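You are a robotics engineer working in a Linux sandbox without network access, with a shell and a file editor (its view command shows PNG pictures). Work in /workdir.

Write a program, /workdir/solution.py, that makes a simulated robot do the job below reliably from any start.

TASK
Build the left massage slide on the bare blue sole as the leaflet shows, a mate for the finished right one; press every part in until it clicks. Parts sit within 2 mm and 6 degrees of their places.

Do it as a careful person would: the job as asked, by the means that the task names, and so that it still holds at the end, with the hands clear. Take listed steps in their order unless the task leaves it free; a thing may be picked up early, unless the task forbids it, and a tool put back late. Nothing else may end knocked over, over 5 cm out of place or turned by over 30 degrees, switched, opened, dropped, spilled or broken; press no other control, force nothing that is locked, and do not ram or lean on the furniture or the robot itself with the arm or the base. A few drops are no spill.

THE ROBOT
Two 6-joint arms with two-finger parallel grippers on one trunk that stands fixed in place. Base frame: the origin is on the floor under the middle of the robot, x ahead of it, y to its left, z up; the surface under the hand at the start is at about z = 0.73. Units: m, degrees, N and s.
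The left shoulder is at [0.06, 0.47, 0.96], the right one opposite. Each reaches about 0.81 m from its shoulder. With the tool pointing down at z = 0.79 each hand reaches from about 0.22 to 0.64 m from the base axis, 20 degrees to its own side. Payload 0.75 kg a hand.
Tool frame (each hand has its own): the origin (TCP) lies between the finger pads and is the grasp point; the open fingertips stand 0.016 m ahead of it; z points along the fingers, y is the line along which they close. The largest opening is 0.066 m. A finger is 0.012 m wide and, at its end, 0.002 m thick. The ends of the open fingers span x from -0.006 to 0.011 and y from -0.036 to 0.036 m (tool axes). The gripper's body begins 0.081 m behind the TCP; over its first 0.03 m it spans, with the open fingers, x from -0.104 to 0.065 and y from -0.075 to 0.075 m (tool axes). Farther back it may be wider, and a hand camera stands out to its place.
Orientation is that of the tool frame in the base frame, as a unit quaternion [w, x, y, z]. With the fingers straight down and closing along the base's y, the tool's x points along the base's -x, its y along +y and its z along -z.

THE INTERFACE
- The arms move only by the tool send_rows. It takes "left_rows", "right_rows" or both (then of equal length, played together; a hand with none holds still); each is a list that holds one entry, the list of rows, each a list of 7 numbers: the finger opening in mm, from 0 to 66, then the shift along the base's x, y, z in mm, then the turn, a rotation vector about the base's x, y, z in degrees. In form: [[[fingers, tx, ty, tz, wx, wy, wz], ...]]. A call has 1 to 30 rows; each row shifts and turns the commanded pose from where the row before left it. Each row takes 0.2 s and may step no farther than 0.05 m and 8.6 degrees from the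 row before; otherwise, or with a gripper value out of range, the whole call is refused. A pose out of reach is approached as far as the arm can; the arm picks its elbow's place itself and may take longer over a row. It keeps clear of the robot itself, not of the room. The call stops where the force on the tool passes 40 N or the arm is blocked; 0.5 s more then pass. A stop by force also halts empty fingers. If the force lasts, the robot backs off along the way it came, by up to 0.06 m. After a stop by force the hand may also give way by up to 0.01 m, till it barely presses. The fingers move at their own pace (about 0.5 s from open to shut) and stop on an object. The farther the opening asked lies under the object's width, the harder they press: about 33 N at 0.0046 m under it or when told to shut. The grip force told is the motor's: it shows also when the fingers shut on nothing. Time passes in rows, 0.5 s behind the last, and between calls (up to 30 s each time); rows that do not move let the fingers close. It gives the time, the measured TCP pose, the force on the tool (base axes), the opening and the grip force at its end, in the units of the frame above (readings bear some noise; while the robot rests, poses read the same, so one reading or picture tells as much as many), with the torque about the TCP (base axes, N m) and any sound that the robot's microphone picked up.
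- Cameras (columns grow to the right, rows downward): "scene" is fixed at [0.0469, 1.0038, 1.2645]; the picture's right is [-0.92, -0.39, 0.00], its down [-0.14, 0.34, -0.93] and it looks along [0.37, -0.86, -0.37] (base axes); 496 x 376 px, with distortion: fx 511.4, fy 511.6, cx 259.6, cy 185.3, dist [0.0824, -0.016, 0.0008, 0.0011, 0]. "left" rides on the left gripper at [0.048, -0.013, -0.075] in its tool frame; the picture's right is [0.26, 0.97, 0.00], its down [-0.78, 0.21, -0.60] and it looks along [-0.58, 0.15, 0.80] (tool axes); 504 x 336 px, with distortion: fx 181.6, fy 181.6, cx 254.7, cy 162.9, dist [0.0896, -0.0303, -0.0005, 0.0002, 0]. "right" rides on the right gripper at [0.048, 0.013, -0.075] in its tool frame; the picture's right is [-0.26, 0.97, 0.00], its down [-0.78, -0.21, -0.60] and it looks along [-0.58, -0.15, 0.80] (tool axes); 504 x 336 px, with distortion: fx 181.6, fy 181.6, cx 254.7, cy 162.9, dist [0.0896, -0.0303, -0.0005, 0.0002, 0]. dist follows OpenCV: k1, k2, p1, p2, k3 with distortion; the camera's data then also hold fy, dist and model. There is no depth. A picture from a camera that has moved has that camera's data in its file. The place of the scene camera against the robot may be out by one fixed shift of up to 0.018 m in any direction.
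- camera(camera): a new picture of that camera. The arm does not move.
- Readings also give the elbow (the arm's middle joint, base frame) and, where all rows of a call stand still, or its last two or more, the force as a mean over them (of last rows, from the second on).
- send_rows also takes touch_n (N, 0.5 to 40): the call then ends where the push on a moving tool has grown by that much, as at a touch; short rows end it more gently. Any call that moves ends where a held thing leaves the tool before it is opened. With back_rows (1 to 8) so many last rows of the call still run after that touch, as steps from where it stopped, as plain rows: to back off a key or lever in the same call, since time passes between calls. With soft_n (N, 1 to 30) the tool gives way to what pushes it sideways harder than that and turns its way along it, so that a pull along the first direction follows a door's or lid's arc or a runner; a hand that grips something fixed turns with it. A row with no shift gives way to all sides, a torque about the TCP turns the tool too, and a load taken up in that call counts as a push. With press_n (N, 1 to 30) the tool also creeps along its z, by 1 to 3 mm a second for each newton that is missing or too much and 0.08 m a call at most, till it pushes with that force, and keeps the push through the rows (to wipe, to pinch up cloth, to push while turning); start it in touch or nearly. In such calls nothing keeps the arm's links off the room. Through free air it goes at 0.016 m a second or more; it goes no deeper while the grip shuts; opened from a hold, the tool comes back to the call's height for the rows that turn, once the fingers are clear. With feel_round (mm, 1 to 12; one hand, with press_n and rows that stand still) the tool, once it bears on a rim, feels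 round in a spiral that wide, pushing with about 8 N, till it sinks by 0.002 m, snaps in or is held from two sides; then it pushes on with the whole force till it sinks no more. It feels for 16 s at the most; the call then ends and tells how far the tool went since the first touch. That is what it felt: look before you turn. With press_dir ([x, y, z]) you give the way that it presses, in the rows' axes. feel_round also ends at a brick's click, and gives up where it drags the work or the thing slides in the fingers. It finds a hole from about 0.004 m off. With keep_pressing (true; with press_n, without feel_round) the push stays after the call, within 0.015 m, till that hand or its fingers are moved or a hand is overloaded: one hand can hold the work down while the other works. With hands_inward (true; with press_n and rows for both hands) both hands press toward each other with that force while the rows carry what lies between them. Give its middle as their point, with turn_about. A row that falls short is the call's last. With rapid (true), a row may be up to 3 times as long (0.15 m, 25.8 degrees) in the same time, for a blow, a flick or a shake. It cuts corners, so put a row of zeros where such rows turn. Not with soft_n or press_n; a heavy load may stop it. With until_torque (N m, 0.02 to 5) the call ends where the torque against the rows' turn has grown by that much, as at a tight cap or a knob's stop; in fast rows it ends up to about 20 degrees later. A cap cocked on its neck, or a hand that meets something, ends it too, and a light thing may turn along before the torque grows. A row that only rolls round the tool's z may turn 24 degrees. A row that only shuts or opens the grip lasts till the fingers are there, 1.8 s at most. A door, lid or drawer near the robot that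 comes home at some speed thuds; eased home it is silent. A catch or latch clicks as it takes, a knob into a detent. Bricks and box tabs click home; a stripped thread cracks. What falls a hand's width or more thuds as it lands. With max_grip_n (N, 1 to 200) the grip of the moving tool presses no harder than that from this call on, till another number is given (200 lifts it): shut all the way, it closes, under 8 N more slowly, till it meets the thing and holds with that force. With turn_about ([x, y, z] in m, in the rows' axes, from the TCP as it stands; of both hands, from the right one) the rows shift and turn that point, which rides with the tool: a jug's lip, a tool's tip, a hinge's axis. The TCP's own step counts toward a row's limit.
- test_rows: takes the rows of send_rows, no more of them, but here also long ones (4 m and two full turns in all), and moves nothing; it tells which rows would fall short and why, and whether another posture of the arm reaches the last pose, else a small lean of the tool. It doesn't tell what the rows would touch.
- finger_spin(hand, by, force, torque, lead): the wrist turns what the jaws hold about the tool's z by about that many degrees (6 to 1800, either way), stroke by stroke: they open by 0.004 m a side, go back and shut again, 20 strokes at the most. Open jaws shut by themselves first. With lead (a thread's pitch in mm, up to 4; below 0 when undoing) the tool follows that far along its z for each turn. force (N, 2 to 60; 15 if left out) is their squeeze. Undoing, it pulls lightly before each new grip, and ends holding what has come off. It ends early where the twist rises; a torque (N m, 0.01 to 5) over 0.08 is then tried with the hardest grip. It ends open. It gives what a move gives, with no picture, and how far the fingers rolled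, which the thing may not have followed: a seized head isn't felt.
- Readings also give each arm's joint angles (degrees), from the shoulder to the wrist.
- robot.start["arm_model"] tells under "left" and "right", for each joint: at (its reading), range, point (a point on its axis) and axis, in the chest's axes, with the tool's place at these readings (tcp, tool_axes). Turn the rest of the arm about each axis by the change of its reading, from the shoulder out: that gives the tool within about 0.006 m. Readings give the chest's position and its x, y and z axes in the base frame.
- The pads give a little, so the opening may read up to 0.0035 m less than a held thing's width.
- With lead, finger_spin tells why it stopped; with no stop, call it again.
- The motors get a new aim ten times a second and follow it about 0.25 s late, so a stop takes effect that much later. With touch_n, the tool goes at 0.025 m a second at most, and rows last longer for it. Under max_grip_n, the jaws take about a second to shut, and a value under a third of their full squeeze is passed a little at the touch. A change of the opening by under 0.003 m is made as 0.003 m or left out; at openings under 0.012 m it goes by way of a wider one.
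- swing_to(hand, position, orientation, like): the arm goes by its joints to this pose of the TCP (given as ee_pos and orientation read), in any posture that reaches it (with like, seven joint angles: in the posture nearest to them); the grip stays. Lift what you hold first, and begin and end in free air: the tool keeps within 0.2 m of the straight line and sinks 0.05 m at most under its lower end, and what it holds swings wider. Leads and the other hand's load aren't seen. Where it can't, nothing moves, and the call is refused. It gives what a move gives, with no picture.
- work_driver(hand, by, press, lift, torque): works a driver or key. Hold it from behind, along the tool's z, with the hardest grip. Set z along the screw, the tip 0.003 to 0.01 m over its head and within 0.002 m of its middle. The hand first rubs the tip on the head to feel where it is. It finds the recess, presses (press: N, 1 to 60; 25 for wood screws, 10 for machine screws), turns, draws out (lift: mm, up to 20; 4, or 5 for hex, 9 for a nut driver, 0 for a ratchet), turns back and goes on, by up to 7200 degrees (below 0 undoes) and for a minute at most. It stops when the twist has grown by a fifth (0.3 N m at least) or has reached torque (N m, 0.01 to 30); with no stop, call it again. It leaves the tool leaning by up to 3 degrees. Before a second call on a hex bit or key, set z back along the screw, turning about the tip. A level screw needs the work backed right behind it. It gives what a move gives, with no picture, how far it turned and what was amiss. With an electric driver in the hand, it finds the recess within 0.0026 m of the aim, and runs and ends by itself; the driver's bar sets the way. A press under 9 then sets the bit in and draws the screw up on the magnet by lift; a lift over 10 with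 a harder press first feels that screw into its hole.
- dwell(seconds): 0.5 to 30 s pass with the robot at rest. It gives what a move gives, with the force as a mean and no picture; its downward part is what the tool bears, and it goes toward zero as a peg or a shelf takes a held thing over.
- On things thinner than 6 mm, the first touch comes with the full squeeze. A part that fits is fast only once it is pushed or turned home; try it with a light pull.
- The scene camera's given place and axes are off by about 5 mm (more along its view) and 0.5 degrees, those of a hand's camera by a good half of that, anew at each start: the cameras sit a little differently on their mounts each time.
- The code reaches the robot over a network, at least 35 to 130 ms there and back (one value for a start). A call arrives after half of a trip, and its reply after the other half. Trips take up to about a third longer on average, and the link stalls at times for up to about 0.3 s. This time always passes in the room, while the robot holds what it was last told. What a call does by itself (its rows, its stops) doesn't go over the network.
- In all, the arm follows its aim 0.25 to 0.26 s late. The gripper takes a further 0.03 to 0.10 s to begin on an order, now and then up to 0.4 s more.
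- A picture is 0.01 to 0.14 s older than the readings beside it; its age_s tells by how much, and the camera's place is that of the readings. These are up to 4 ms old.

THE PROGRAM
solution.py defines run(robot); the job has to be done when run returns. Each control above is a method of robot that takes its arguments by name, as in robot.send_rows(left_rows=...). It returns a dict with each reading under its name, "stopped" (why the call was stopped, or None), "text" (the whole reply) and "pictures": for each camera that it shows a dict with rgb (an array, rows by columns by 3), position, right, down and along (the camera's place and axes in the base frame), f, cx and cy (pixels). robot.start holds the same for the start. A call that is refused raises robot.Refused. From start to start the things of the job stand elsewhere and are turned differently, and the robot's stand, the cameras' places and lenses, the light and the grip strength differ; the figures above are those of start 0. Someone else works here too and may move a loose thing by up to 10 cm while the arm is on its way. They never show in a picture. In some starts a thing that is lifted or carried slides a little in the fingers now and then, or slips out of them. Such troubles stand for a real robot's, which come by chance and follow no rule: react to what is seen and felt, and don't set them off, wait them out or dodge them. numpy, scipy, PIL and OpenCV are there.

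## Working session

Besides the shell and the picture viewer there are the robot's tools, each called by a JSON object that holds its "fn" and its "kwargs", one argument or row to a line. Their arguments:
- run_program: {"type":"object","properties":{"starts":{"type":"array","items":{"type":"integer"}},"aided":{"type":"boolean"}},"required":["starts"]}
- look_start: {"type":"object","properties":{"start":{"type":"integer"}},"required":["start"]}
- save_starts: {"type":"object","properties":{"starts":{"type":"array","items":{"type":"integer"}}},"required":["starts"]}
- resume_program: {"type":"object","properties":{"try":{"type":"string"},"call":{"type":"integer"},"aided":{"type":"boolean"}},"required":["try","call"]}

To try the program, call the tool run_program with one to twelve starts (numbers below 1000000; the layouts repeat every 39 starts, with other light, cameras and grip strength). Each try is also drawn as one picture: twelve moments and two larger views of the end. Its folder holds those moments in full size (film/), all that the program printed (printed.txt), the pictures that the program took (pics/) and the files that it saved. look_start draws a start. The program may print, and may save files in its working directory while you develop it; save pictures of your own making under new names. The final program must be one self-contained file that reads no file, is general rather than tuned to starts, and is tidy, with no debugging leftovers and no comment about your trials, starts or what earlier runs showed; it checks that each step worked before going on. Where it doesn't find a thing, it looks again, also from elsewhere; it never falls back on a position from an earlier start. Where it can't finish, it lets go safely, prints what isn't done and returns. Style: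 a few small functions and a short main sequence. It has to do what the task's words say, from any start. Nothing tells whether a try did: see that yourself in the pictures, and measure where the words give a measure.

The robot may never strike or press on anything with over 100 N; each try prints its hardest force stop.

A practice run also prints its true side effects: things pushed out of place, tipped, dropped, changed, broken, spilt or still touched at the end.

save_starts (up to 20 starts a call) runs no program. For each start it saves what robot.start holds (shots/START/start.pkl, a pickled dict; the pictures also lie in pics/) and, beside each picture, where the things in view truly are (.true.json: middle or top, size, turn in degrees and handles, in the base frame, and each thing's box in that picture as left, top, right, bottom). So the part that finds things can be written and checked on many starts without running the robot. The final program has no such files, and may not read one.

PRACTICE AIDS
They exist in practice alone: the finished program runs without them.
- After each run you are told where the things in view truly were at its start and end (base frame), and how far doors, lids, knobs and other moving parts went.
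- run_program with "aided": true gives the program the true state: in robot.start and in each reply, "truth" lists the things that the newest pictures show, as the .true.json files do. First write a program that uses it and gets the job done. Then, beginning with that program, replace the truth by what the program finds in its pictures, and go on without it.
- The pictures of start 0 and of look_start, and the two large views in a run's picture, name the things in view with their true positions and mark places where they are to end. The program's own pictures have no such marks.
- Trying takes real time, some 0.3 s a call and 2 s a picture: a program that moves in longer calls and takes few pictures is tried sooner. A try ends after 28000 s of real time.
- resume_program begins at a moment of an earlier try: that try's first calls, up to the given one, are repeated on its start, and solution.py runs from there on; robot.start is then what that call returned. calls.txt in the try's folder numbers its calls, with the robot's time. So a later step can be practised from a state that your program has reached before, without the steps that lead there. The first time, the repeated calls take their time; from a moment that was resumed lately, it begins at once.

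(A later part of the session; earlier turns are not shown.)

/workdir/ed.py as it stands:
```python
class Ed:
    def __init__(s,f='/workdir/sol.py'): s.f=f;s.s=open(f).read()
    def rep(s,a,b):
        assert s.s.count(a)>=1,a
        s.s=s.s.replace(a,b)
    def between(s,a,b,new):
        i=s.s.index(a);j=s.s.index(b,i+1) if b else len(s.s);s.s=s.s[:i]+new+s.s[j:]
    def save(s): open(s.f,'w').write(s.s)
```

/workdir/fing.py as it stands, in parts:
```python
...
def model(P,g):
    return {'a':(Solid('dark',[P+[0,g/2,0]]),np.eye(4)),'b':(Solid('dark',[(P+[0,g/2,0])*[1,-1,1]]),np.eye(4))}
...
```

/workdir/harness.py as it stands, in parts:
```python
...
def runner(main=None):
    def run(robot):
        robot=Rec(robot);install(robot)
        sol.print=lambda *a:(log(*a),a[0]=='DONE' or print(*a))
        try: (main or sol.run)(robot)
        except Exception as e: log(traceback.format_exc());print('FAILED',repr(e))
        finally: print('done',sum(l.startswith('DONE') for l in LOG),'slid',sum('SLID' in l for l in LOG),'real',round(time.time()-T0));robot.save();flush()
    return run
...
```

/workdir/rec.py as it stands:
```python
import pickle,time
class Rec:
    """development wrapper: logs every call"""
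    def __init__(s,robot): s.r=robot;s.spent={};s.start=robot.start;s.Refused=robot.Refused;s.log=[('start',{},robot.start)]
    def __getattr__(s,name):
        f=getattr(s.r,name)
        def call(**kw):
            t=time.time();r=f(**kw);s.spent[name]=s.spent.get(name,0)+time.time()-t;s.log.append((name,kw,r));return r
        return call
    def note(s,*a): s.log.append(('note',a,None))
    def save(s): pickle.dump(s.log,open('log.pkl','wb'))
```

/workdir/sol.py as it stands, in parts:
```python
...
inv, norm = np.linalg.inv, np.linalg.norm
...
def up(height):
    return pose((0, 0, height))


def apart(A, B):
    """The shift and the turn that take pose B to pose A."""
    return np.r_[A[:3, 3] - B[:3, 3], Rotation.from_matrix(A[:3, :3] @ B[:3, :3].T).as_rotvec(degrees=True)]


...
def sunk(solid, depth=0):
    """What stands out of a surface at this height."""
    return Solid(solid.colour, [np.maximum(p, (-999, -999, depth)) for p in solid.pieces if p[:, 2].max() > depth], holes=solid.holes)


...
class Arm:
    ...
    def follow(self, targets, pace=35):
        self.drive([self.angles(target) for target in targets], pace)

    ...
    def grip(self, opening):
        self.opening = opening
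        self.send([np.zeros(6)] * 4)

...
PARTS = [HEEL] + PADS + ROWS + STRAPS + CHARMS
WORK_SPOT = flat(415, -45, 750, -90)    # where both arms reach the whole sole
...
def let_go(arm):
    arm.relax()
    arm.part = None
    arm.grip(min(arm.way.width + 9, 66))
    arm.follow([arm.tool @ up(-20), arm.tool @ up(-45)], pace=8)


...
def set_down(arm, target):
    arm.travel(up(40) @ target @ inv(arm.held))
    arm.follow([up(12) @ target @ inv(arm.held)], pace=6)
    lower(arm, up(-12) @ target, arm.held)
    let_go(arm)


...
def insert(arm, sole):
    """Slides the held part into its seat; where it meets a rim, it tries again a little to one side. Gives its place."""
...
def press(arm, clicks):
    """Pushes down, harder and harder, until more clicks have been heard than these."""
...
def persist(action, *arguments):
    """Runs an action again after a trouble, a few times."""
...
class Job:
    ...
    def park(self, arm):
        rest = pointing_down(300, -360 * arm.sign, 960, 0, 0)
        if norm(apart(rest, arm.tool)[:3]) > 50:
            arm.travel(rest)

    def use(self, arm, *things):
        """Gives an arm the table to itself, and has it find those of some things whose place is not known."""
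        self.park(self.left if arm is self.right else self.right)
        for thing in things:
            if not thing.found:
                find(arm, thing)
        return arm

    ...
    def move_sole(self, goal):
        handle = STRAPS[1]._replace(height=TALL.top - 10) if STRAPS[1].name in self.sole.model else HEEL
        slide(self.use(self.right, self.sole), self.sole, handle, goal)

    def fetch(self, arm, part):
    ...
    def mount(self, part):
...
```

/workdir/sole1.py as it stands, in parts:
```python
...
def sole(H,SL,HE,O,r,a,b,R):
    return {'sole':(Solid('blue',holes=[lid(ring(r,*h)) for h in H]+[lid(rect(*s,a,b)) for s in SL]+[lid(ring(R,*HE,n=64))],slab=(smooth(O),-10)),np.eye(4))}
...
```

```bash
cd /workdir && cut -c1-420 runs/026_start59/log.txt; ls runs/026_start59/ | head -60
```

```text
  calibrate left 47.5 -12.1 -77.7 -31.4 -24.1 72.6
  calibrate right 44.6 11.1 -72.3 -25.6 -33.5 100.9
== mount low strap after call 0 real 1
plan low strap w 34 tilt 0 q 25.9 23.2 115.1 -0.0 41.7 50.9
  see low strap 392.0 -294.4 740.2 -24.6 -0.6 -4.0 d1 [0.95 n444]
  match low strap 0.1 352.8 -302.6 733.4 -24.2 1.8 1.1 
  see low strap 392.0 -294.4 740.2 -24.6 -0.6 -4.0 d2 [0.00 n482]
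the low strap is not where it was: trying again
  match low strap 0.89 364.5 -366.1 749.8 158.2 21.1 53.1 d3 [0.90 n565]
STAND UP
  see low strap 336.9 -359.5 736.9 157.0 22.5 52.6 d4 [0.94 n213]
  see low strap 340.1 -362.8 747.8 155.1 23.9 52.0 d5 [0.81 n335]
  see low strap 341.5 -365.7 744.8 152.3 26.2 50.9 d6 [0.77 n312]
    nudge tcp 306.2 -330.4 754.8 F2 | tcp 306.4 -330.1 754.5 F2 | tcp 306.1 -331.4 752.5 F3 
    grip 0 gap 6.3 tcp 306.5 -331.6 752.8 F5 
  match low strap 0.19 343.7 -378.0 737.6 159.5 20.1 53.6 
  see low strap 344.8 -367.1 740.0 163.7 16.1 55.0 d7 [0.63 n131]
  set down 480.0 -420.0 739.0 -140.0 0.0 0.0 q -9.1 60.5 64.1 21.0 104.5 -134.7
    nudge 380.6 162.9 -1.4 F4 | 381.1 164.3 -2.2 F6 | 381.1 164.5 -2.3 F7 
    push 0: 380.9 164.6 -2.5 F4 
    grip 14 gap 14.1 tcp 459.8 -463.3 769.6 F1 
plan low strap w 34 tilt 0 q 7.0 30.2 102.0 0.0 47.8 -33.0
  match low strap 0.4 476.7 -408.9 746.0 -137.5 -1.8 5.0 
  see low strap 480.0 -420.0 739.0 -140.0 0.0 0.0 d8 [0.41 n525]
the low strap is not where it was: trying again
  match low strap 0.85 497.3 -422.1 754.2 -138.7 -37.7 43.1 d9 [0.86 n549]
STAND UP
  see low strap 469.3 -418.5 743.9 -138.4 -38.0 42.8 d10 [0.92 n180]
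  see low strap 470.1 -419.0 741.2 -137.5 -38.7 42.2 d11 [0.91 n359]
  see low strap 470.9 -420.7 739.5 -139.0 -37.6 43.2 d12 [0.83 n352]
    nudge tcp 428.3 -439.2 756.7 F3 | tcp 426.5 -438.8 754.5 F3 
    grip 0 gap 5.6 tcp 427.2 -438.7 754.9 F4 
  match low strap 0.57 469.2 -417.3 746.2 -132.7 -42.0 38.9 
  see low strap 469.2 -417.2 746.1 -132.8 -42.0 38.9 d13 [0.63 n184]
  set down 480.0 -420.0 739.0 -140.0 0.0 0.0 q -9.2 61.2 65.6 23.0 103.8 -139.9
    nudge 380.6 162.6 -1.2 F6 | 381.0 164.1 -3.0 F5 | 380.9 164.0 -3.8 F7 
    push 0: 380.4 164.6 -3.5 F5 
    grip 14 gap 14.4 tcp 454.3 -455.0 761.7 F1 
plan low strap w 34 tilt 0 q 7.0 30.2 102.0 0.0 47.8 -33.0
  see low strap 476.5 -406.3 738.4 -136.9 -1.1 -3.3 d14 [0.92 n540]
  see low strap 477.1 -409.6 738.7 -137.3 -1.1 -3.4 d15 [0.95 n469]
  see low strap 477.0 -411.1 739.2 -137.4 -1.1 -2.9 d16 [0.97 n435]
    nudge tcp 477.8 -411.3 784.1 F3 
    grip 0 gap 31.1 tcp 477.7 -411.3 783.9 F3 
  see low strap 476.3 -411.4 738.9 -137.6 -1.6 -2.9 d17 [0.97 n323]
  see sole 397.6 -18.3 753.4 -92.5 2.1 -4.3 d18 [0.96 n324] [0.92 n613] rel 10.5 7.3 40.5 2.3 -4.5 -1.1 | slip 0.0 -0.0 -0.4 0.0 -0.0 0.1
  see sole 399.6 -19.1 754.5 -92.8 1.7 -4.3 d19 [0.97 n325] [0.88 n695] rel 3.5 0.2 21.1 -0.6 -0.6 -0.5 | slip 0.0 -0.0 -0.3 -0.0 -0.2 0.1
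  see sole 399.7 -19.1 754.2 -92.8 1.8 -4.1 d20 [0.97 n326] [0.88 n743] rel -1.4 -0.3 19.8 0.0 0.5 0.3 | slip 0.0 -0.0 -0.3 0.0 -0.2 0.1
    nudge -0.7 -0.6 15.9 F2 | 0.2 -1.4 12.8 F2 | -0.3 -0.3 11.3 F2 | 0.1 -0.4 10.0 F2 | 0.1 -0.2 9.2 F2 | -0.1 0.1 7.6 F3 | 0.3 -0.1 5.9 F2 | 1.7 -0.6 2.5 F1 
    push 8: 2.9 -1.2 -0.2 F7 | 14: 3.0 -1.2 -0.5 F14 | 20: 2.9 -1.2 -0.7 F17 | 26: 2.6 -1.2 -2.0 F23 heard: snap| 0: 2.8 -0.9 -1.6 F8 | 0: 2.5 -0.6 -0.8 F-3 
    grip 43 gap 43.3 tcp 338.8 -18.1 800.9 F-2 
DONE low strap
calls.txt
cp0.pkl
d001_lowstrap.jpg
d002_lowstrap.jpg
d003_matchlowstrap.jpg
d004_lowstrap.jpg
d005_lowstrap.jpg
d006_lowstrap.jpg
d007_lowstrap.jpg
d008_lowstrap.jpg
d009_matchlowstrap.jpg
d010_lowstrap.jpg
d011_lowstrap.jpg
d012_lowstrap.jpg
d013_lowstrap.jpg
d014_lowstrap.jpg
d015_lowstrap.jpg
d016_lowstrap.jpg
d017_lowstrap.jpg
d018_sole.jpg
d019_sole.jpg
d020_sole.jpg
film
film.png
log.pkl
log.txt
pics
printed.txt
solution.py
```

View /workdir/runs/026_start59/film.png

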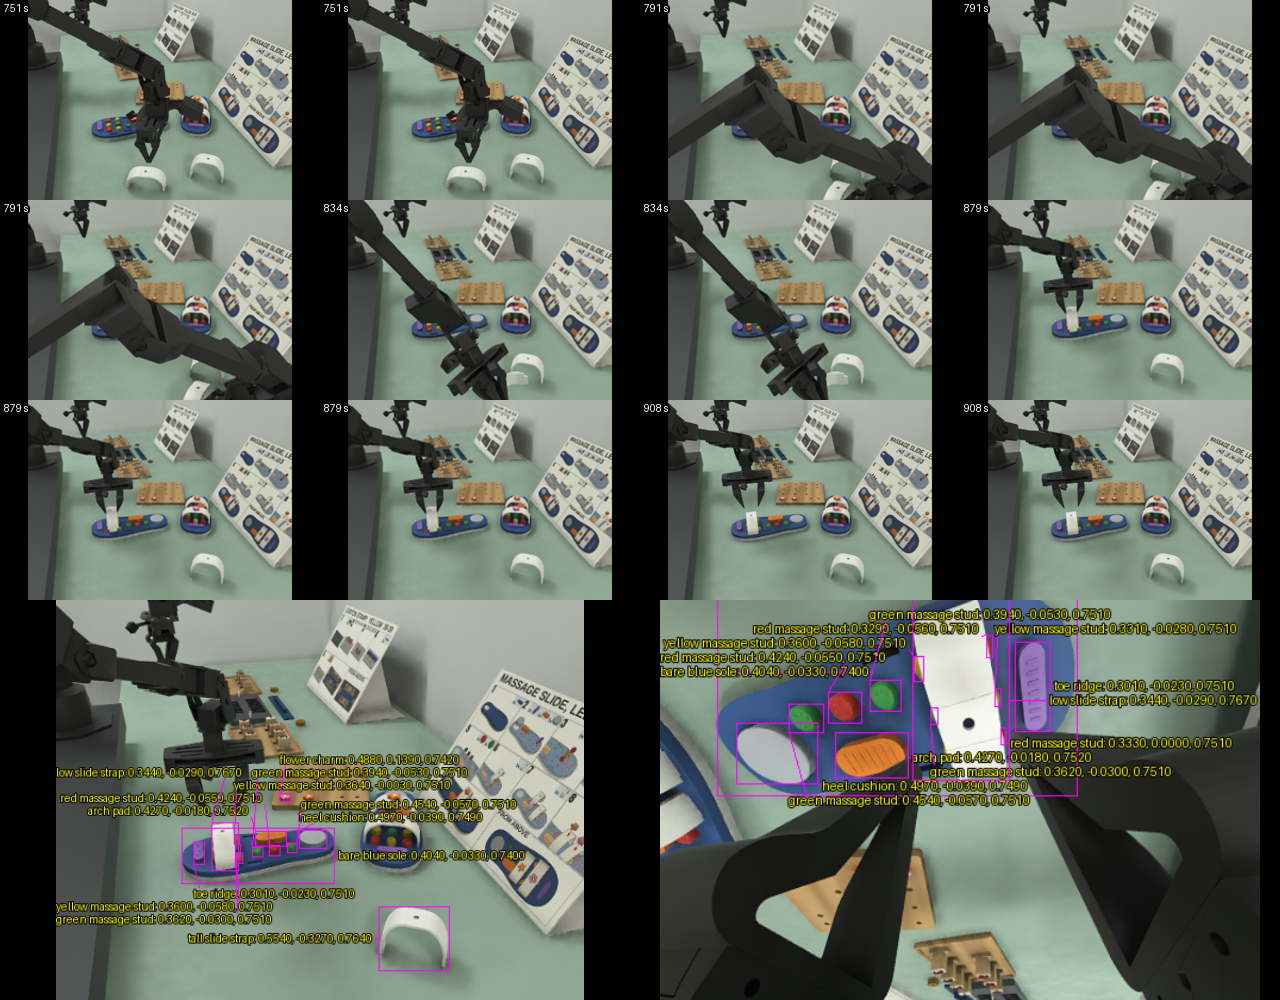

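```bash
cd /workdir && cat mont.py; python - <<'EOF'
import cv2,numpy as np
fs=['d003_matchlowstrap','d004_lowstrap','d006_lowstrap','d007_lowstrap','d012_lowstrap','d013_lowstrap']
ims=[cv2.imread(f'runs/026_start59/{f}.jpg')[0:520,150:850] for f in fs]
cv2.imwrite('v/m.png',np.vstack([np.hstack(ims[i:i+2]) for i in range(0,6,2)]))
EOF
```

```text
import sys,cv2,numpy as np,os
def mont(files,cols,s,out='v/m.png',crop=None,rot=False):
    ims=[]
    for f in files:
        im=cv2.imread(f) if isinstance(f,str) else f
        if crop: im=im[crop[1]:crop[3],crop[0]:crop[2]]
        if rot: im=im[::-1,::-1].copy()
        im=cv2.resize(im,None,fx=s,fy=s,interpolation=cv2.INTER_CUBIC)
        if isinstance(f,str): cv2.putText(im,os.path.basename(f),(3,14),0,0.5,(0,255,255),1)
        ims.append(im)
    H=max(i.shape[0] for i in ims);W=max(i.shape[1] for i in ims)
    ims=[cv2.copyMakeBorder(i,0,H-i.shape[0],0,W-i.shape[1],0) for i in ims]
    while len(ims)%cols: ims.append(ims[0]*0)
    cv2.imwrite(out,np.vstack([np.hstack(ims[r:r+cols]) for r in range(0,len(ims),cols)]))
if __name__=='__main__':
    mont(sys.argv[4:],int(sys.argv[1]),float(sys.argv[2]),sys.argv[3])
```

View /workdir/v/m.png

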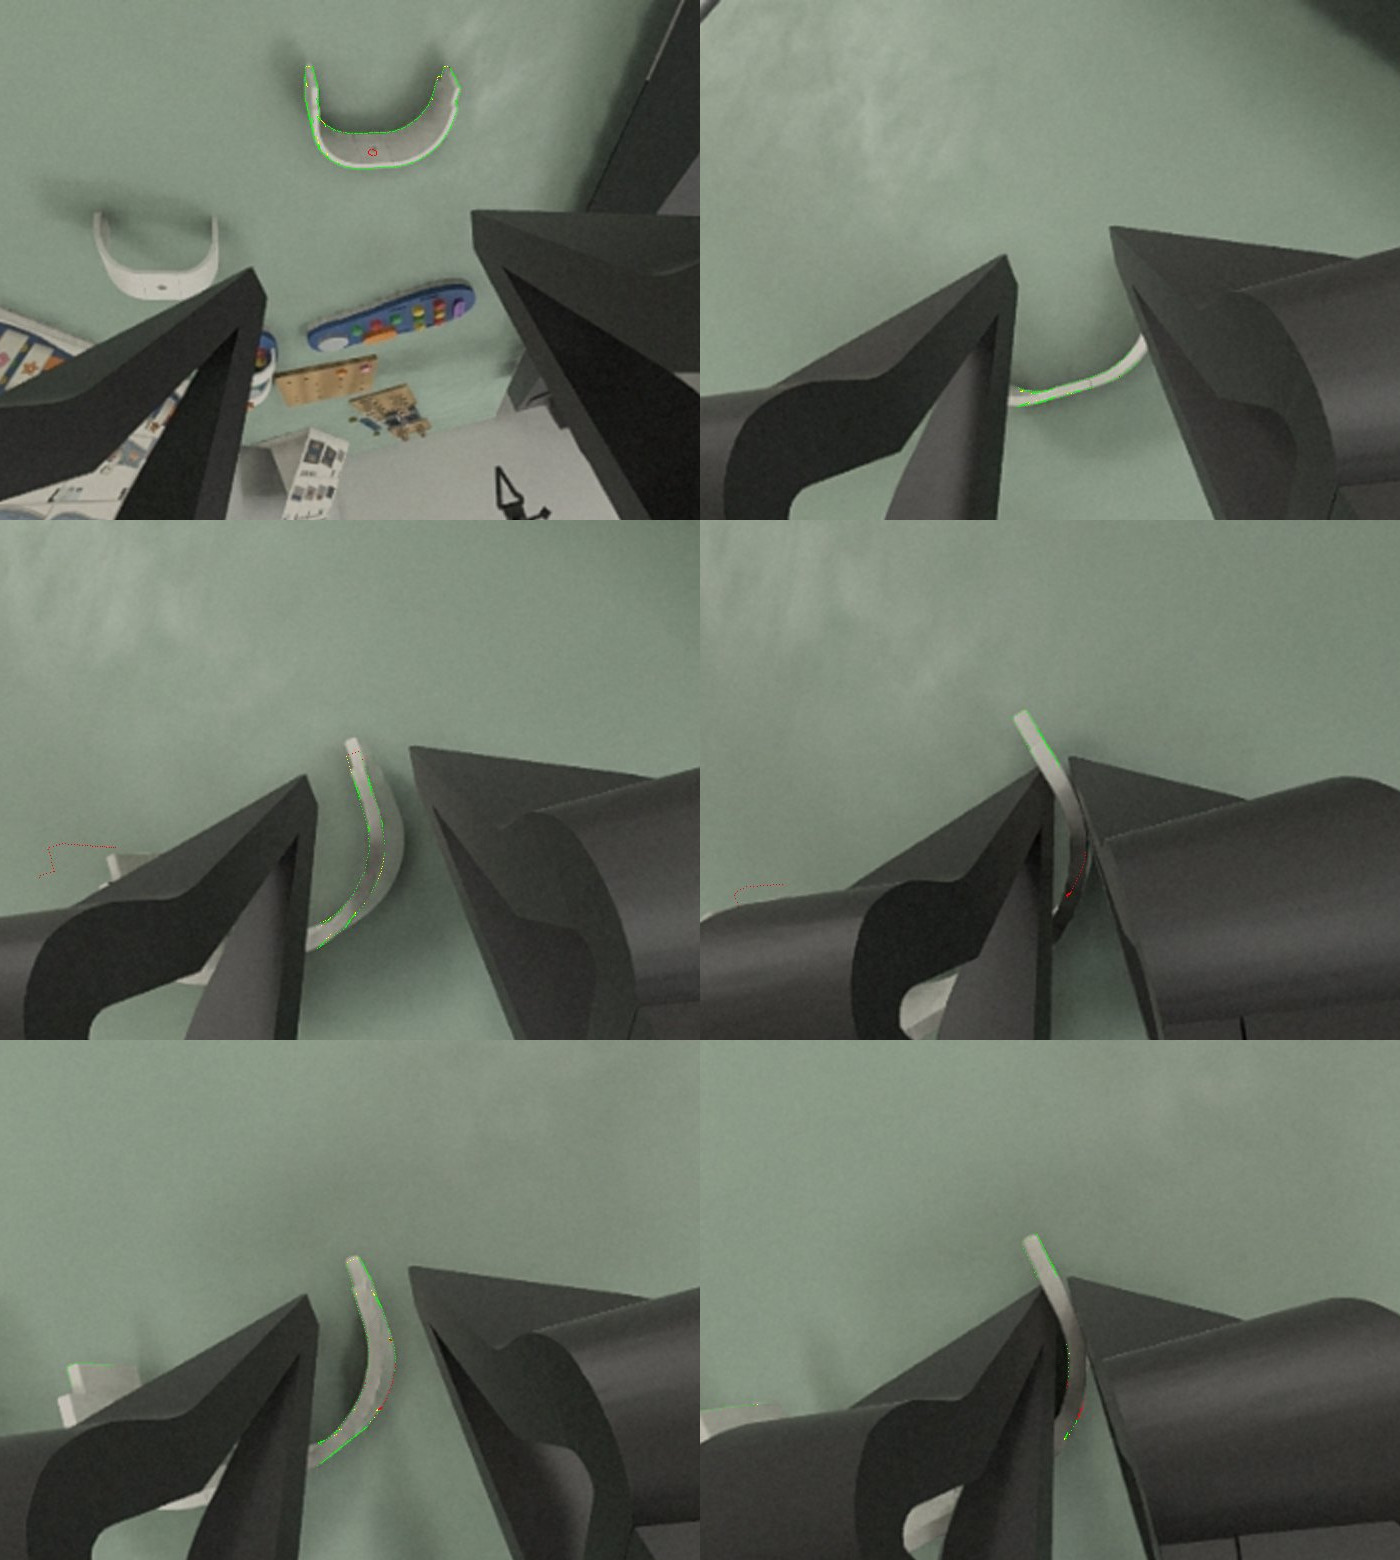

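```bash
cd /workdir && cat > e2.py <<'EOF'
from ed import Ed
e=Ed()
e.rep("    arm.grip(min(arm.way.width + 9, 66))\n","    arm.grip(np.clip(arm.way.width + 9, 26, 66))\n")
e.rep("    arm.part = part\n    arm.follow([up(14)","    arm.part, arm.origin = part, start\n    arm.follow([up(14)")
e.rep("        self.opening, self.part, self.way, self.held, self.gripped = 66, None, None, None, None\n        self.lead, self.clicks = np.zeros(6), 0\n",
"        self.opening, self.lead, self.clicks = 66, np.zeros(6), 0\n        self.part = self.way = self.origin = self.gripped = self.held = None\n")
e.between("    def mount(self, part):",None,'''    def mount(self, part):
        if part.name in self.sole.model:
            return
        arm = self.right if part.name in self.loose else self.left
        self.use(arm, self.sole)
        off = apart(self.sole.pose, WORK_SPOT)
        if arm is self.left and (norm(off[:2]) > 45 or abs(off[5]) > 20):
            self.move_sole(WORK_SPOT)
        if not self.use(arm).part:
            self.fetch(arm, part)
        clicks = arm.clicks
        place = insert(arm, self.sole)
        press(arm, clicks)
        self.sole.model[part.name] = sunk(part.solid, max(-part.seat[2, 3], 0)), place
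        self.loose.pop(part.name, None)
        let_go(arm)
        print('DONE', part.name)

    def withdraw(self):
        """Puts back whatever is still in hand and takes both hands away."""
        for arm in self.left, self.right:
            with suppress(Trouble, arm.robot.Refused):
                if arm.part:
                    set_down(arm, arm.origin)
                self.park(arm)


def run(robot):
    job = Job(robot)
    try:
        persist(job.survey)
        for part in PARTS:
            persist(job.mount, part)
        persist(job.move_sole, job.home)
    except (Trouble, robot.Refused) as trouble:
        missing = [part.name for part in PARTS if part.name not in job.sole.model]
        print(f'Stopped: {trouble}. Not done:', ', '.join(missing) or 'sliding the sole back to its place')
    job.withdraw()
''')
e.rep("from itertools import product\n","from contextlib import suppress\nfrom itertools import product\n")
e.save()
EOF
python e2.py; cat > solution.py <<'EOF'
import sys; sys.path.insert(0,'/workdir')
import harness
run=harness.runner()
EOF
python -c "import sol"; cp sol.py sol_v3.py
```

```text
(no output)
```

{"fn": "run_program", "kwargs": {
  "starts": [114,100,98,78,86,97,81,90]
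}}

```text
start 114: the program ran to its end; ended at 1145 s after 655 calls; force stops 0; side effects: none; picture: runs/027_start114/film.png
truly, at the start (base frame, m): bare blue sole middle [0.465, -0.078, 0.74], turned 177.0 degrees; heel cushion middle [0.69, -0.307, 0.74], turned 161.0 degrees; arch pad middle [0.515, 0.26, 0.743], turned -175.0 degrees; toe ridge middle [0.51, 0.139, 0.742], turned -175.0 degrees; red massage stud middle [0.364, 0.268, 0.743], turned -175.0 degrees; yellow massage stud middle [0.414, 0.272, 0.743], turned -175.0 degrees; red massage stud middle [0.368, 0.218, 0.743], turned -175.0 degrees; yellow massage stud middle [0.418, 0.222, 0.743], turned -175.0 degrees; green massage stud middle [0.464, 0.276, 0.743], turned -175.0 degrees; yellow massage stud middle [0.422, 0.172, 0.743], turned -175.0 degrees; green massage stud middle [0.468, 0.226, 0.743], turned -175.0 degrees; red massage stud middle [0.372, 0.168, 0.743], turned -175.0 degrees; green massage stud middle [0.472, 0.176, 0.743], turned -175.0 degrees; low slide strap middle [0.509, -0.285, 0.756], turned 158.0 degrees; tall slide strap middle [0.573, -0.364, 0.764], turned -172.0 degrees; flower charm middle [0.375, 0.118, 0.742], turned -175.0 degrees
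truly, at the end (base frame, m): bare blue sole middle [0.465, -0.093, 0.74], turned 176.0 degrees; heel cushion middle [0.472, 0.001, 0.749], turned -165.0 degrees; arch pad middle [0.45, -0.069, 0.752], turned -4.0 degrees; toe ridge middle [0.455, -0.195, 0.751], turned 176.0 degrees; red massage stud middle [0.487, -0.072, 0.751], turned 149.0 degrees; yellow massage stud middle [0.434, -0.132, 0.751], turned 145.0 degrees; red massage stud middle [0.432, -0.163, 0.751], turned 7.0 degrees; yellow massage stud middle [0.49, -0.137, 0.751], turned 146.0 degrees; green massage stud middle [0.462, -0.134, 0.751], turned 156.0 degrees; yellow massage stud middle [0.46, -0.165, 0.751], turned 163.0 degrees; green massage stud middle [0.489, -0.042, 0.751], turned 144.0 degrees; red massage stud middle [0.488, -0.167, 0.751], turned 166.0 degrees; green massage stud middle [0.485, -0.102, 0.751], turned 176.0 degrees; low slide strap middle [0.461, -0.152, 0.767], turned -5.0 degrees; tall slide strap middle [0.464, -0.107, 0.774], turned -5.0 degrees; flower charm middle [0.46, -0.152, 0.794], turned 175.0 degrees
done 16 slid 0 real 1690

start 100: the program ran to its end; ended at 1087 s after 649 calls; force stops 0; side effects: none; picture: runs/027_start100/film.png
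truly, at the start (base frame, m): bare blue sole middle [0.473, -0.108, 0.74], turned -152.0 degrees; heel cushion middle [0.559, -0.316, 0.74], turned 164.0 degrees; arch pad middle [0.604, 0.283, 0.743], turned -163.0 degrees; toe ridge middle [0.625, 0.164, 0.742], turned -163.0 degrees; red massage stud middle [0.455, 0.258, 0.743], turned -163.0 degrees; yellow massage stud middle [0.503, 0.273, 0.743], turned -163.0 degrees; red massage stud middle [0.47, 0.21, 0.743], turned -163.0 degrees; yellow massage stud middle [0.518, 0.225, 0.743], turned -163.0 degrees; green massage stud middle [0.551, 0.288, 0.743], turned -163.0 degrees; yellow massage stud middle [0.532, 0.177, 0.743], turned -163.0 degrees; green massage stud middle [0.565, 0.24, 0.743], turned -163.0 degrees; red massage stud middle [0.484, 0.163, 0.743], turned -163.0 degrees; green massage stud middle [0.58, 0.192, 0.743], turned -163.0 degrees; low slide strap middle [0.396, -0.33, 0.756], turned 177.0 degrees; tall slide strap middle [0.466, -0.423, 0.764], turned 144.0 degrees; flower charm middle [0.498, 0.115, 0.742], turned -163.0 degrees
truly, at the end (base frame, m): bare blue sole middle [0.479, -0.112, 0.74], turned -153.0 degrees; heel cushion middle [0.437, -0.028, 0.749], turned 144.0 degrees; arch pad middle [0.454, -0.1, 0.752], turned 27.0 degrees; toe ridge middle [0.524, -0.205, 0.751], turned -153.0 degrees; red massage stud middle [0.487, -0.083, 0.751], turned -143.0 degrees; yellow massage stud middle [0.474, -0.162, 0.751], turned -123.0 degrees; yellow massage stud middle [0.524, -0.136, 0.751], turned -134.0 degrees; green massage stud middle [0.499, -0.149, 0.751], turned -133.0 degrees; yellow massage stud middle [0.513, -0.177, 0.751], turned -103.0 degrees; green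 massage stud middle [0.474, -0.056, 0.751], turned -133.0 degrees; red massage stud middle [0.538, -0.164, 0.751], turned -132.0 degrees; green massage stud middle [0.501, -0.11, 0.751], turned -103.0 degrees; low slide strap middle [0.507, -0.165, 0.767], turned 27.0 degrees; tall slide strap middle [0.486, -0.124, 0.774], turned 27.0 degrees; flower charm middle [0.506, -0.166, 0.794], turned -154.0 degrees; star charm middle [0.485, -0.125, 0.809], turned -153.0 degrees
done 16 slid 2 real 1612

start 98: the program ran to its end; ended at 1144 s after 676 calls; force stops 0; side effects: none; picture: runs/027_start98/film.png
truly, at the start (base frame, m): bare blue sole middle [0.476, -0.112, 0.74], turned 162.0 degrees; heel cushion middle [0.66, -0.316, 0.74], turned -168.0 degrees; arch pad middle [0.674, 0.21, 0.743], turned 161.0 degrees; toe ridge middle [0.621, 0.101, 0.742], turned 161.0 degrees; red massage stud middle [0.539, 0.277, 0.743], turned 161.0 degrees; yellow massage stud middle [0.586, 0.261, 0.743], turned 161.0 degrees; red massage stud middle [0.522, 0.23, 0.743], turned 161.0 degrees; yellow massage stud middle [0.57, 0.214, 0.743], turned 161.0 degrees; green massage stud middle [0.633, 0.245, 0.743], turned 161.0 degrees; yellow massage stud middle [0.553, 0.167, 0.743], turned 161.0 degrees; green massage stud middle [0.617, 0.198, 0.743], turned 161.0 degrees; red massage stud middle [0.506, 0.183, 0.743], turned 161.0 degrees; green massage stud middle [0.601, 0.15, 0.743], turned 161.0 degrees; low slide strap middle [0.393, -0.306, 0.756], turned 155.0 degrees; tall slide strap middle [0.554, -0.327, 0.764], turned 146.0 degrees; flower charm middle [0.489, 0.136, 0.742], turned 161.0 degrees
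truly, at the end (base frame, m): bare blue sole middle [0.473, -0.103, 0.74], turned 162.0 degrees; heel cushion middle [0.503, -0.014, 0.749], turned -145.0 degrees; arch pad middle [0.464, -0.077, 0.752], turned 160.0 degrees; toe ridge middle [0.438, -0.2, 0.751], turned 162.0 degrees; red massage stud middle [0.499, -0.088, 0.751], turned -89.0 degrees; yellow massage stud middle [0.434, -0.134, 0.751], turned -148.0 degrees; red massage stud middle [0.424, -0.163, 0.751], turned -158.0 degrees; yellow massage stud middle [0.487, -0.151, 0.751], turned 163.0 degrees; green massage stud middle [0.46, -0.143, 0.751], turned -178.0 degrees; yellow massage stud middle [0.45, -0.172, 0.751], turned -127.0 degrees; green massage stud middle [0.509, -0.06, 0.751], turned -88.0 degrees; green massage stud middle [0.49, -0.117, 0.751], turned -137.0 degrees; low slide strap middle [0.454, -0.16, 0.767], turned -19.0 degrees; tall slide strap middle [0.469, -0.116, 0.774], turned -19.0 degrees; flower charm middle [0.454, -0.159, 0.794], turned 163.0 degrees; star charm middle [0.468, -0.116, 0.809], turned 162.0 degrees
done 16 slid 6 real 1748

start 78: the program ran to its end; ended at 1067 s after 648 calls; force stops 0; side effects: none; picture: runs/027_start78/film.png
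truly, at the start (base frame, m): bare blue sole middle [0.451, -0.105, 0.74], turned 177.0 degrees; heel cushion middle [0.657, -0.355, 0.74], turned 167.0 degrees; arch pad middle [0.683, 0.247, 0.743], turned 173.0 degrees; toe ridge middle [0.655, 0.129, 0.742], turned 173.0 degrees; red massage stud middle [0.536, 0.283, 0.743], turned 173.0 degrees; yellow massage stud middle [0.586, 0.278, 0.743], turned 173.0 degrees; red massage stud middle [0.531, 0.234, 0.743], turned 173.0 degrees; yellow massage stud middle [0.58, 0.228, 0.743], turned 173.0 degrees; green massage stud middle [0.636, 0.272, 0.743], turned 173.0 degrees; yellow massage stud middle [0.575, 0.178, 0.743], turned 173.0 degrees; green massage stud middle [0.63, 0.222, 0.743], turned 173.0 degrees; red massage stud middle [0.525, 0.184, 0.743], turned 173.0 degrees; green massage stud middle [0.624, 0.173, 0.743], turned 173.0 degrees; low slide strap middle [0.42, -0.356, 0.756], turned -169.0 degrees; tall slide strap middle [0.558, -0.387, 0.764], turned -178.0 degrees; flower charm middle [0.519, 0.135, 0.742], turned 173.0 degrees
truly, at the end (base frame, m): bare blue sole middle [0.452, -0.117, 0.74], turned 176.0 degrees; heel cushion middle [0.458, -0.023, 0.749], turned 166.0 degrees; arch pad middle [0.437, -0.094, 0.752], turned 176.0 degrees; toe ridge middle [0.442, -0.219, 0.751], turned 177.0 degrees; red massage stud middle [0.473, -0.096, 0.751], turned 139.0 degrees; yellow massage stud middle [0.421, -0.157, 0.751], turned -144.0 degrees; red massage stud middle [0.419, -0.188, 0.751], turned -134.0 degrees; yellow massage stud middle [0.477, -0.161, 0.751], turned 175.0 degrees; green massage stud middle [0.449, -0.159, 0.751], turned -142.0 degrees; yellow massage stud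 middle [0.447, -0.19, 0.751], turned -134.0 degrees; green massage stud middle [0.475, -0.066, 0.751], turned -94.0 degrees; green massage stud middle [0.472, -0.126, 0.751], turned -122.0 degrees; low slide strap middle [0.448, -0.177, 0.767], turned -4.0 degrees; tall slide strap middle [0.451, -0.131, 0.774], turned -4.0 degrees; flower charm middle [0.448, -0.177, 0.794], turned 176.0 degrees; star charm middle [0.45, -0.131, 0.809], turned 176.0 degrees
done 16 slid 1 real 1660

start 86: the program ran to its end; ended at 1231 s after 722 calls; force stops 0; side effects: none; picture: runs/027_start86/film.png
truly, at the start (base frame, m): bare blue sole middle [0.509, -0.101, 0.74], turned 172.0 degrees; heel cushion middle [0.573, -0.346, 0.74], turned 161.0 degrees; arch pad middle [0.56, 0.292, 0.743], turned -146.0 degrees; toe ridge middle [0.614, 0.184, 0.742], turned -146.0 degrees; red massage stud middle [0.424, 0.225, 0.743], turned -146.0 degrees; yellow massage stud middle [0.465, 0.253, 0.743], turned -146.0 degrees; red massage stud middle [0.451, 0.184, 0.743], turned -146.0 degrees; yellow massage stud middle [0.493, 0.211, 0.743], turned -146.0 degrees; green massage stud middle [0.507, 0.281, 0.743], turned -146.0 degrees; yellow massage stud middle [0.521, 0.17, 0.743], turned -146.0 degrees; green massage stud middle [0.535, 0.239, 0.743], turned -146.0 degrees; red massage stud middle [0.479, 0.142, 0.743], turned -146.0 degrees; green massage stud middle [0.562, 0.198, 0.743], turned -146.0 degrees; low slide strap middle [0.436, -0.327, 0.756], turned 171.0 degrees; tall slide strap middle [0.455, -0.453, 0.764], turned 175.0 degrees; flower charm middle [0.506, 0.1, 0.742], turned -146.0 degrees
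truly, at the end (base frame, m): bare blue sole middle [0.502, -0.095, 0.74], turned 172.0 degrees; heel cushion middle [0.516, -0.002, 0.749], turned -113.0 degrees; arch pad middle [0.489, -0.071, 0.752], turned -8.0 degrees; toe ridge middle [0.485, -0.197, 0.751], turned 171.0 degrees; red massage stud middle [0.525, -0.076, 0.751], turned -169.0 degrees; yellow massage stud middle [0.469, -0.133, 0.751], turned -161.0 degrees; red massage stud middle [0.465, -0.164, 0.751], turned -97.0 degrees; yellow massage stud middle [0.524, -0.141, 0.751], turned -36.0 degrees; green massage stud middle [0.497, -0.137, 0.751], turned -157.0 degrees; yellow massage stud middle [0.492, -0.168, 0.751], turned -134.0 degrees; green massage stud middle [0.529, -0.047, 0.751], turned -39.0 degrees; red massage stud middle [0.52, -0.172, 0.751], turned -151.0 degrees; green massage stud middle [0.521, -0.106, 0.751], turned -139.0 degrees; low slide strap middle [0.494, -0.155, 0.767], turned -8.0 degrees; tall slide strap middle [0.501, -0.109, 0.774], turned -8.0 degrees; flower charm middle [0.493, -0.155, 0.794], turned 172.0 degrees
done 16 slid 2 real 1878

start 97: the program ran to its end; ended at 1253 s after 734 calls; force stops 0; side effects: none; picture: runs/027_start97/film.png
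truly, at the start (base frame, m): bare blue sole middle [0.463, -0.123, 0.74], turned 173.0 degrees; heel cushion middle [0.657, -0.349, 0.74], turned 158.0 degrees; arch pad middle [0.634, 0.269, 0.743], turned -160.0 degrees; toe ridge middle [0.661, 0.151, 0.742], turned -160.0 degrees; red massage stud middle [0.486, 0.237, 0.743], turned -160.0 degrees; yellow massage stud middle [0.533, 0.254, 0.743], turned -160.0 degrees; red massage stud middle [0.503, 0.19, 0.743], turned -160.0 degrees; yellow massage stud middle [0.55, 0.207, 0.743], turned -160.0 degrees; green massage stud middle [0.58, 0.271, 0.743], turned -160.0 degrees; yellow massage stud middle [0.567, 0.16, 0.743], turned -160.0 degrees; green massage stud middle [0.597, 0.224, 0.743], turned -160.0 degrees; red massage stud middle [0.52, 0.143, 0.743], turned -160.0 degrees; green massage stud middle [0.614, 0.177, 0.743], turned -160.0 degrees; low slide strap middle [0.523, -0.335, 0.756], turned -177.0 degrees; tall slide strap middle [0.44, -0.39, 0.764], turned 180.0 degrees; flower charm middle [0.536, 0.096, 0.742], turned -160.0 degrees
truly, at the end (base frame, m): bare blue sole middle [0.466, -0.118, 0.74], turned 172.0 degrees; heel cushion middle [0.478, -0.025, 0.749], turned -175.0 degrees; arch pad middle [0.452, -0.094, 0.752], turned -8.0 degrees; toe ridge middle [0.449, -0.22, 0.751], turned -6.0 degrees; red massage stud middle [0.489, -0.099, 0.751], turned -26.0 degrees; yellow massage stud middle [0.432, -0.156, 0.751], turned -107.0 degrees; red massage stud middle [0.428, -0.187, 0.751], turned -106.0 degrees; yellow massage stud middle [0.488, -0.163, 0.751], turned -67.0 degrees; green massage stud middle [0.46, -0.16, 0.751], turned -98.0 degrees; yellow massage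 stud middle [0.456, -0.19, 0.751], turned -107.0 degrees; green massage stud middle [0.493, -0.069, 0.751], turned -59.0 degrees; red massage stud middle [0.484, -0.194, 0.751], turned -57.0 degrees; green massage stud middle [0.485, -0.129, 0.751], turned -105.0 degrees; low slide strap middle [0.458, -0.177, 0.767], turned -8.0 degrees; tall slide strap middle [0.464, -0.132, 0.774], turned -7.0 degrees; flower charm middle [0.457, -0.177, 0.794], turned 173.0 degrees
the grip on the board missed: trying again
the board is not where it was: trying again
the board is not where it was: trying again
the grip on the board missed: trying again
done 16 slid 3 real 1807

start 81: the program ran to its end; ended at 1086 s after 662 calls; force stops 0; side effects: none; picture: runs/027_start81/film.png
truly, at the start (base frame, m): bare blue sole middle [0.478, -0.136, 0.74], turned 176.0 degrees; heel cushion middle [0.57, -0.352, 0.74], turned -166.0 degrees; arch pad middle [0.602, 0.252, 0.743], turned -175.0 degrees; toe ridge middle [0.598, 0.131, 0.742], turned -175.0 degrees; red massage stud middle [0.451, 0.258, 0.743], turned -175.0 degrees; yellow massage stud middle [0.501, 0.263, 0.743], turned -175.0 degrees; red massage stud middle [0.456, 0.208, 0.743], turned -175.0 degrees; yellow massage stud middle [0.505, 0.213, 0.743], turned -175.0 degrees; green massage stud middle [0.551, 0.267, 0.743], turned -175.0 degrees; yellow massage stud middle [0.51, 0.163, 0.743], turned -175.0 degrees; green massage stud middle [0.555, 0.218, 0.743], turned -175.0 degrees; red massage stud middle [0.46, 0.159, 0.743], turned -175.0 degrees; green massage stud middle [0.56, 0.168, 0.743], turned -175.0 degrees; low slide strap middle [0.461, -0.342, 0.756], turned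 167.0 degrees; tall slide strap middle [0.514, -0.455, 0.764], turned -160.0 degrees; flower charm middle [0.464, 0.109, 0.742], turned -175.0 degrees
truly, at the end (base frame, m): bare blue sole middle [0.466, -0.13, 0.74], turned 176.0 degrees; heel cushion middle [0.473, -0.036, 0.749], turned -97.0 degrees; arch pad middle [0.451, -0.107, 0.752], turned -4.0 degrees; toe ridge middle [0.455, -0.232, 0.751], turned 177.0 degrees; red massage stud middle [0.487, -0.109, 0.751], turned -33.0 degrees; yellow massage stud middle [0.435, -0.17, 0.751], turned -123.0 degrees; red massage stud middle [0.433, -0.201, 0.751], turned -114.0 degrees; yellow massage stud middle [0.491, -0.174, 0.751], turned -63.0 degrees; green massage stud middle [0.463, -0.172, 0.751], turned -84.0 degrees; yellow massage stud middle [0.461, -0.203, 0.751], turned -114.0 degrees; green massage stud middle [0.49, -0.079, 0.751], turned -35.0 degrees; red massage stud middle [0.489, -0.205, 0.751], turned -43.0 degrees; green massage stud middle [0.485, -0.139, 0.751], turned -71.0 degrees; low slide strap middle [0.462, -0.19, 0.767], turned -4.0 degrees; tall slide strap middle [0.465, -0.144, 0.774], turned -4.0 degrees; flower charm middle [0.461, -0.19, 0.794], turned 177.0 degrees
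the grip on the board missed: trying again
done 16 slid 3 real 1670

start 90: the program ran to its end; ended at 1388 s after 857 calls; force stops 0; side effects: none; picture: runs/027_start90/film.png
truly, at the start (base frame, m): bare blue sole middle [0.492, -0.134, 0.74], turned -177.0 degrees; heel cushion middle [0.675, -0.349, 0.74], turned -172.0 degrees; arch pad middle [0.692, 0.19, 0.743], turned 151.0 degrees; toe ridge middle [0.62, 0.092, 0.742], turned 151.0 degrees; red massage stud middle [0.57, 0.28, 0.743], turned 151.0 degrees; yellow massage stud middle [0.614, 0.256, 0.743], turned 151.0 degrees; red massage stud middle [0.546, 0.237, 0.743], turned 151.0 degrees; yellow massage stud middle [0.59, 0.212, 0.743], turned 151.0 degrees; green massage stud middle [0.658, 0.232, 0.743], turned 151.0 degrees; yellow massage stud middle [0.565, 0.169, 0.743], turned 151.0 degrees; green massage stud middle [0.633, 0.188, 0.743], turned 151.0 degrees; red massage stud middle [0.522, 0.193, 0.743], turned 151.0 degrees; green massage stud middle [0.609, 0.144, 0.743], turned 151.0 degrees; low slide strap middle [0.501, -0.341, 0.756], turned -180.0 degrees; tall slide strap middle [0.543, -0.41, 0.764], turned -176.0 degrees; flower charm middle [0.497, 0.15, 0.742], turned 151.0 degrees
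truly, at the end (base frame, m): bare blue sole middle [0.481, -0.132, 0.74], turned -177.0 degrees; heel cushion middle [0.477, -0.038, 0.749], turned -158.0 degrees; arch pad middle [0.464, -0.111, 0.752], turned -177.0 degrees; toe ridge middle [0.483, -0.235, 0.751], turned -178.0 degrees; red massage stud middle [0.5, -0.109, 0.751], turned 162.0 degrees; yellow massage stud middle [0.455, -0.175, 0.751], turned -128.0 degrees; red massage stud middle [0.457, -0.206, 0.751], turned -147.0 degrees; yellow massage stud middle [0.511, -0.173, 0.751], turned -178.0 degrees; green massage stud middle [0.483, -0.174, 0.751], turned -106.0 degrees; yellow massage stud middle [0.485, -0.205, 0.751], turned -157.0 degrees; green massage stud middle [0.499, -0.079, 0.751], turned -138.0 degrees; red massage stud middle [0.513, -0.204, 0.751], turned 154.0 degrees; green massage stud middle [0.502, -0.139, 0.751], turned -106.0 degrees; low slide strap middle [0.484, -0.192, 0.767], turned 2.0 degrees; tall slide strap middle [0.482, -0.146, 0.774], turned 2.0 degrees; flower charm middle [0.484, -0.192, 0.794], turned -178.0 degrees
the sole is not where it was: trying again
done 16 slid 3 real 2017
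```

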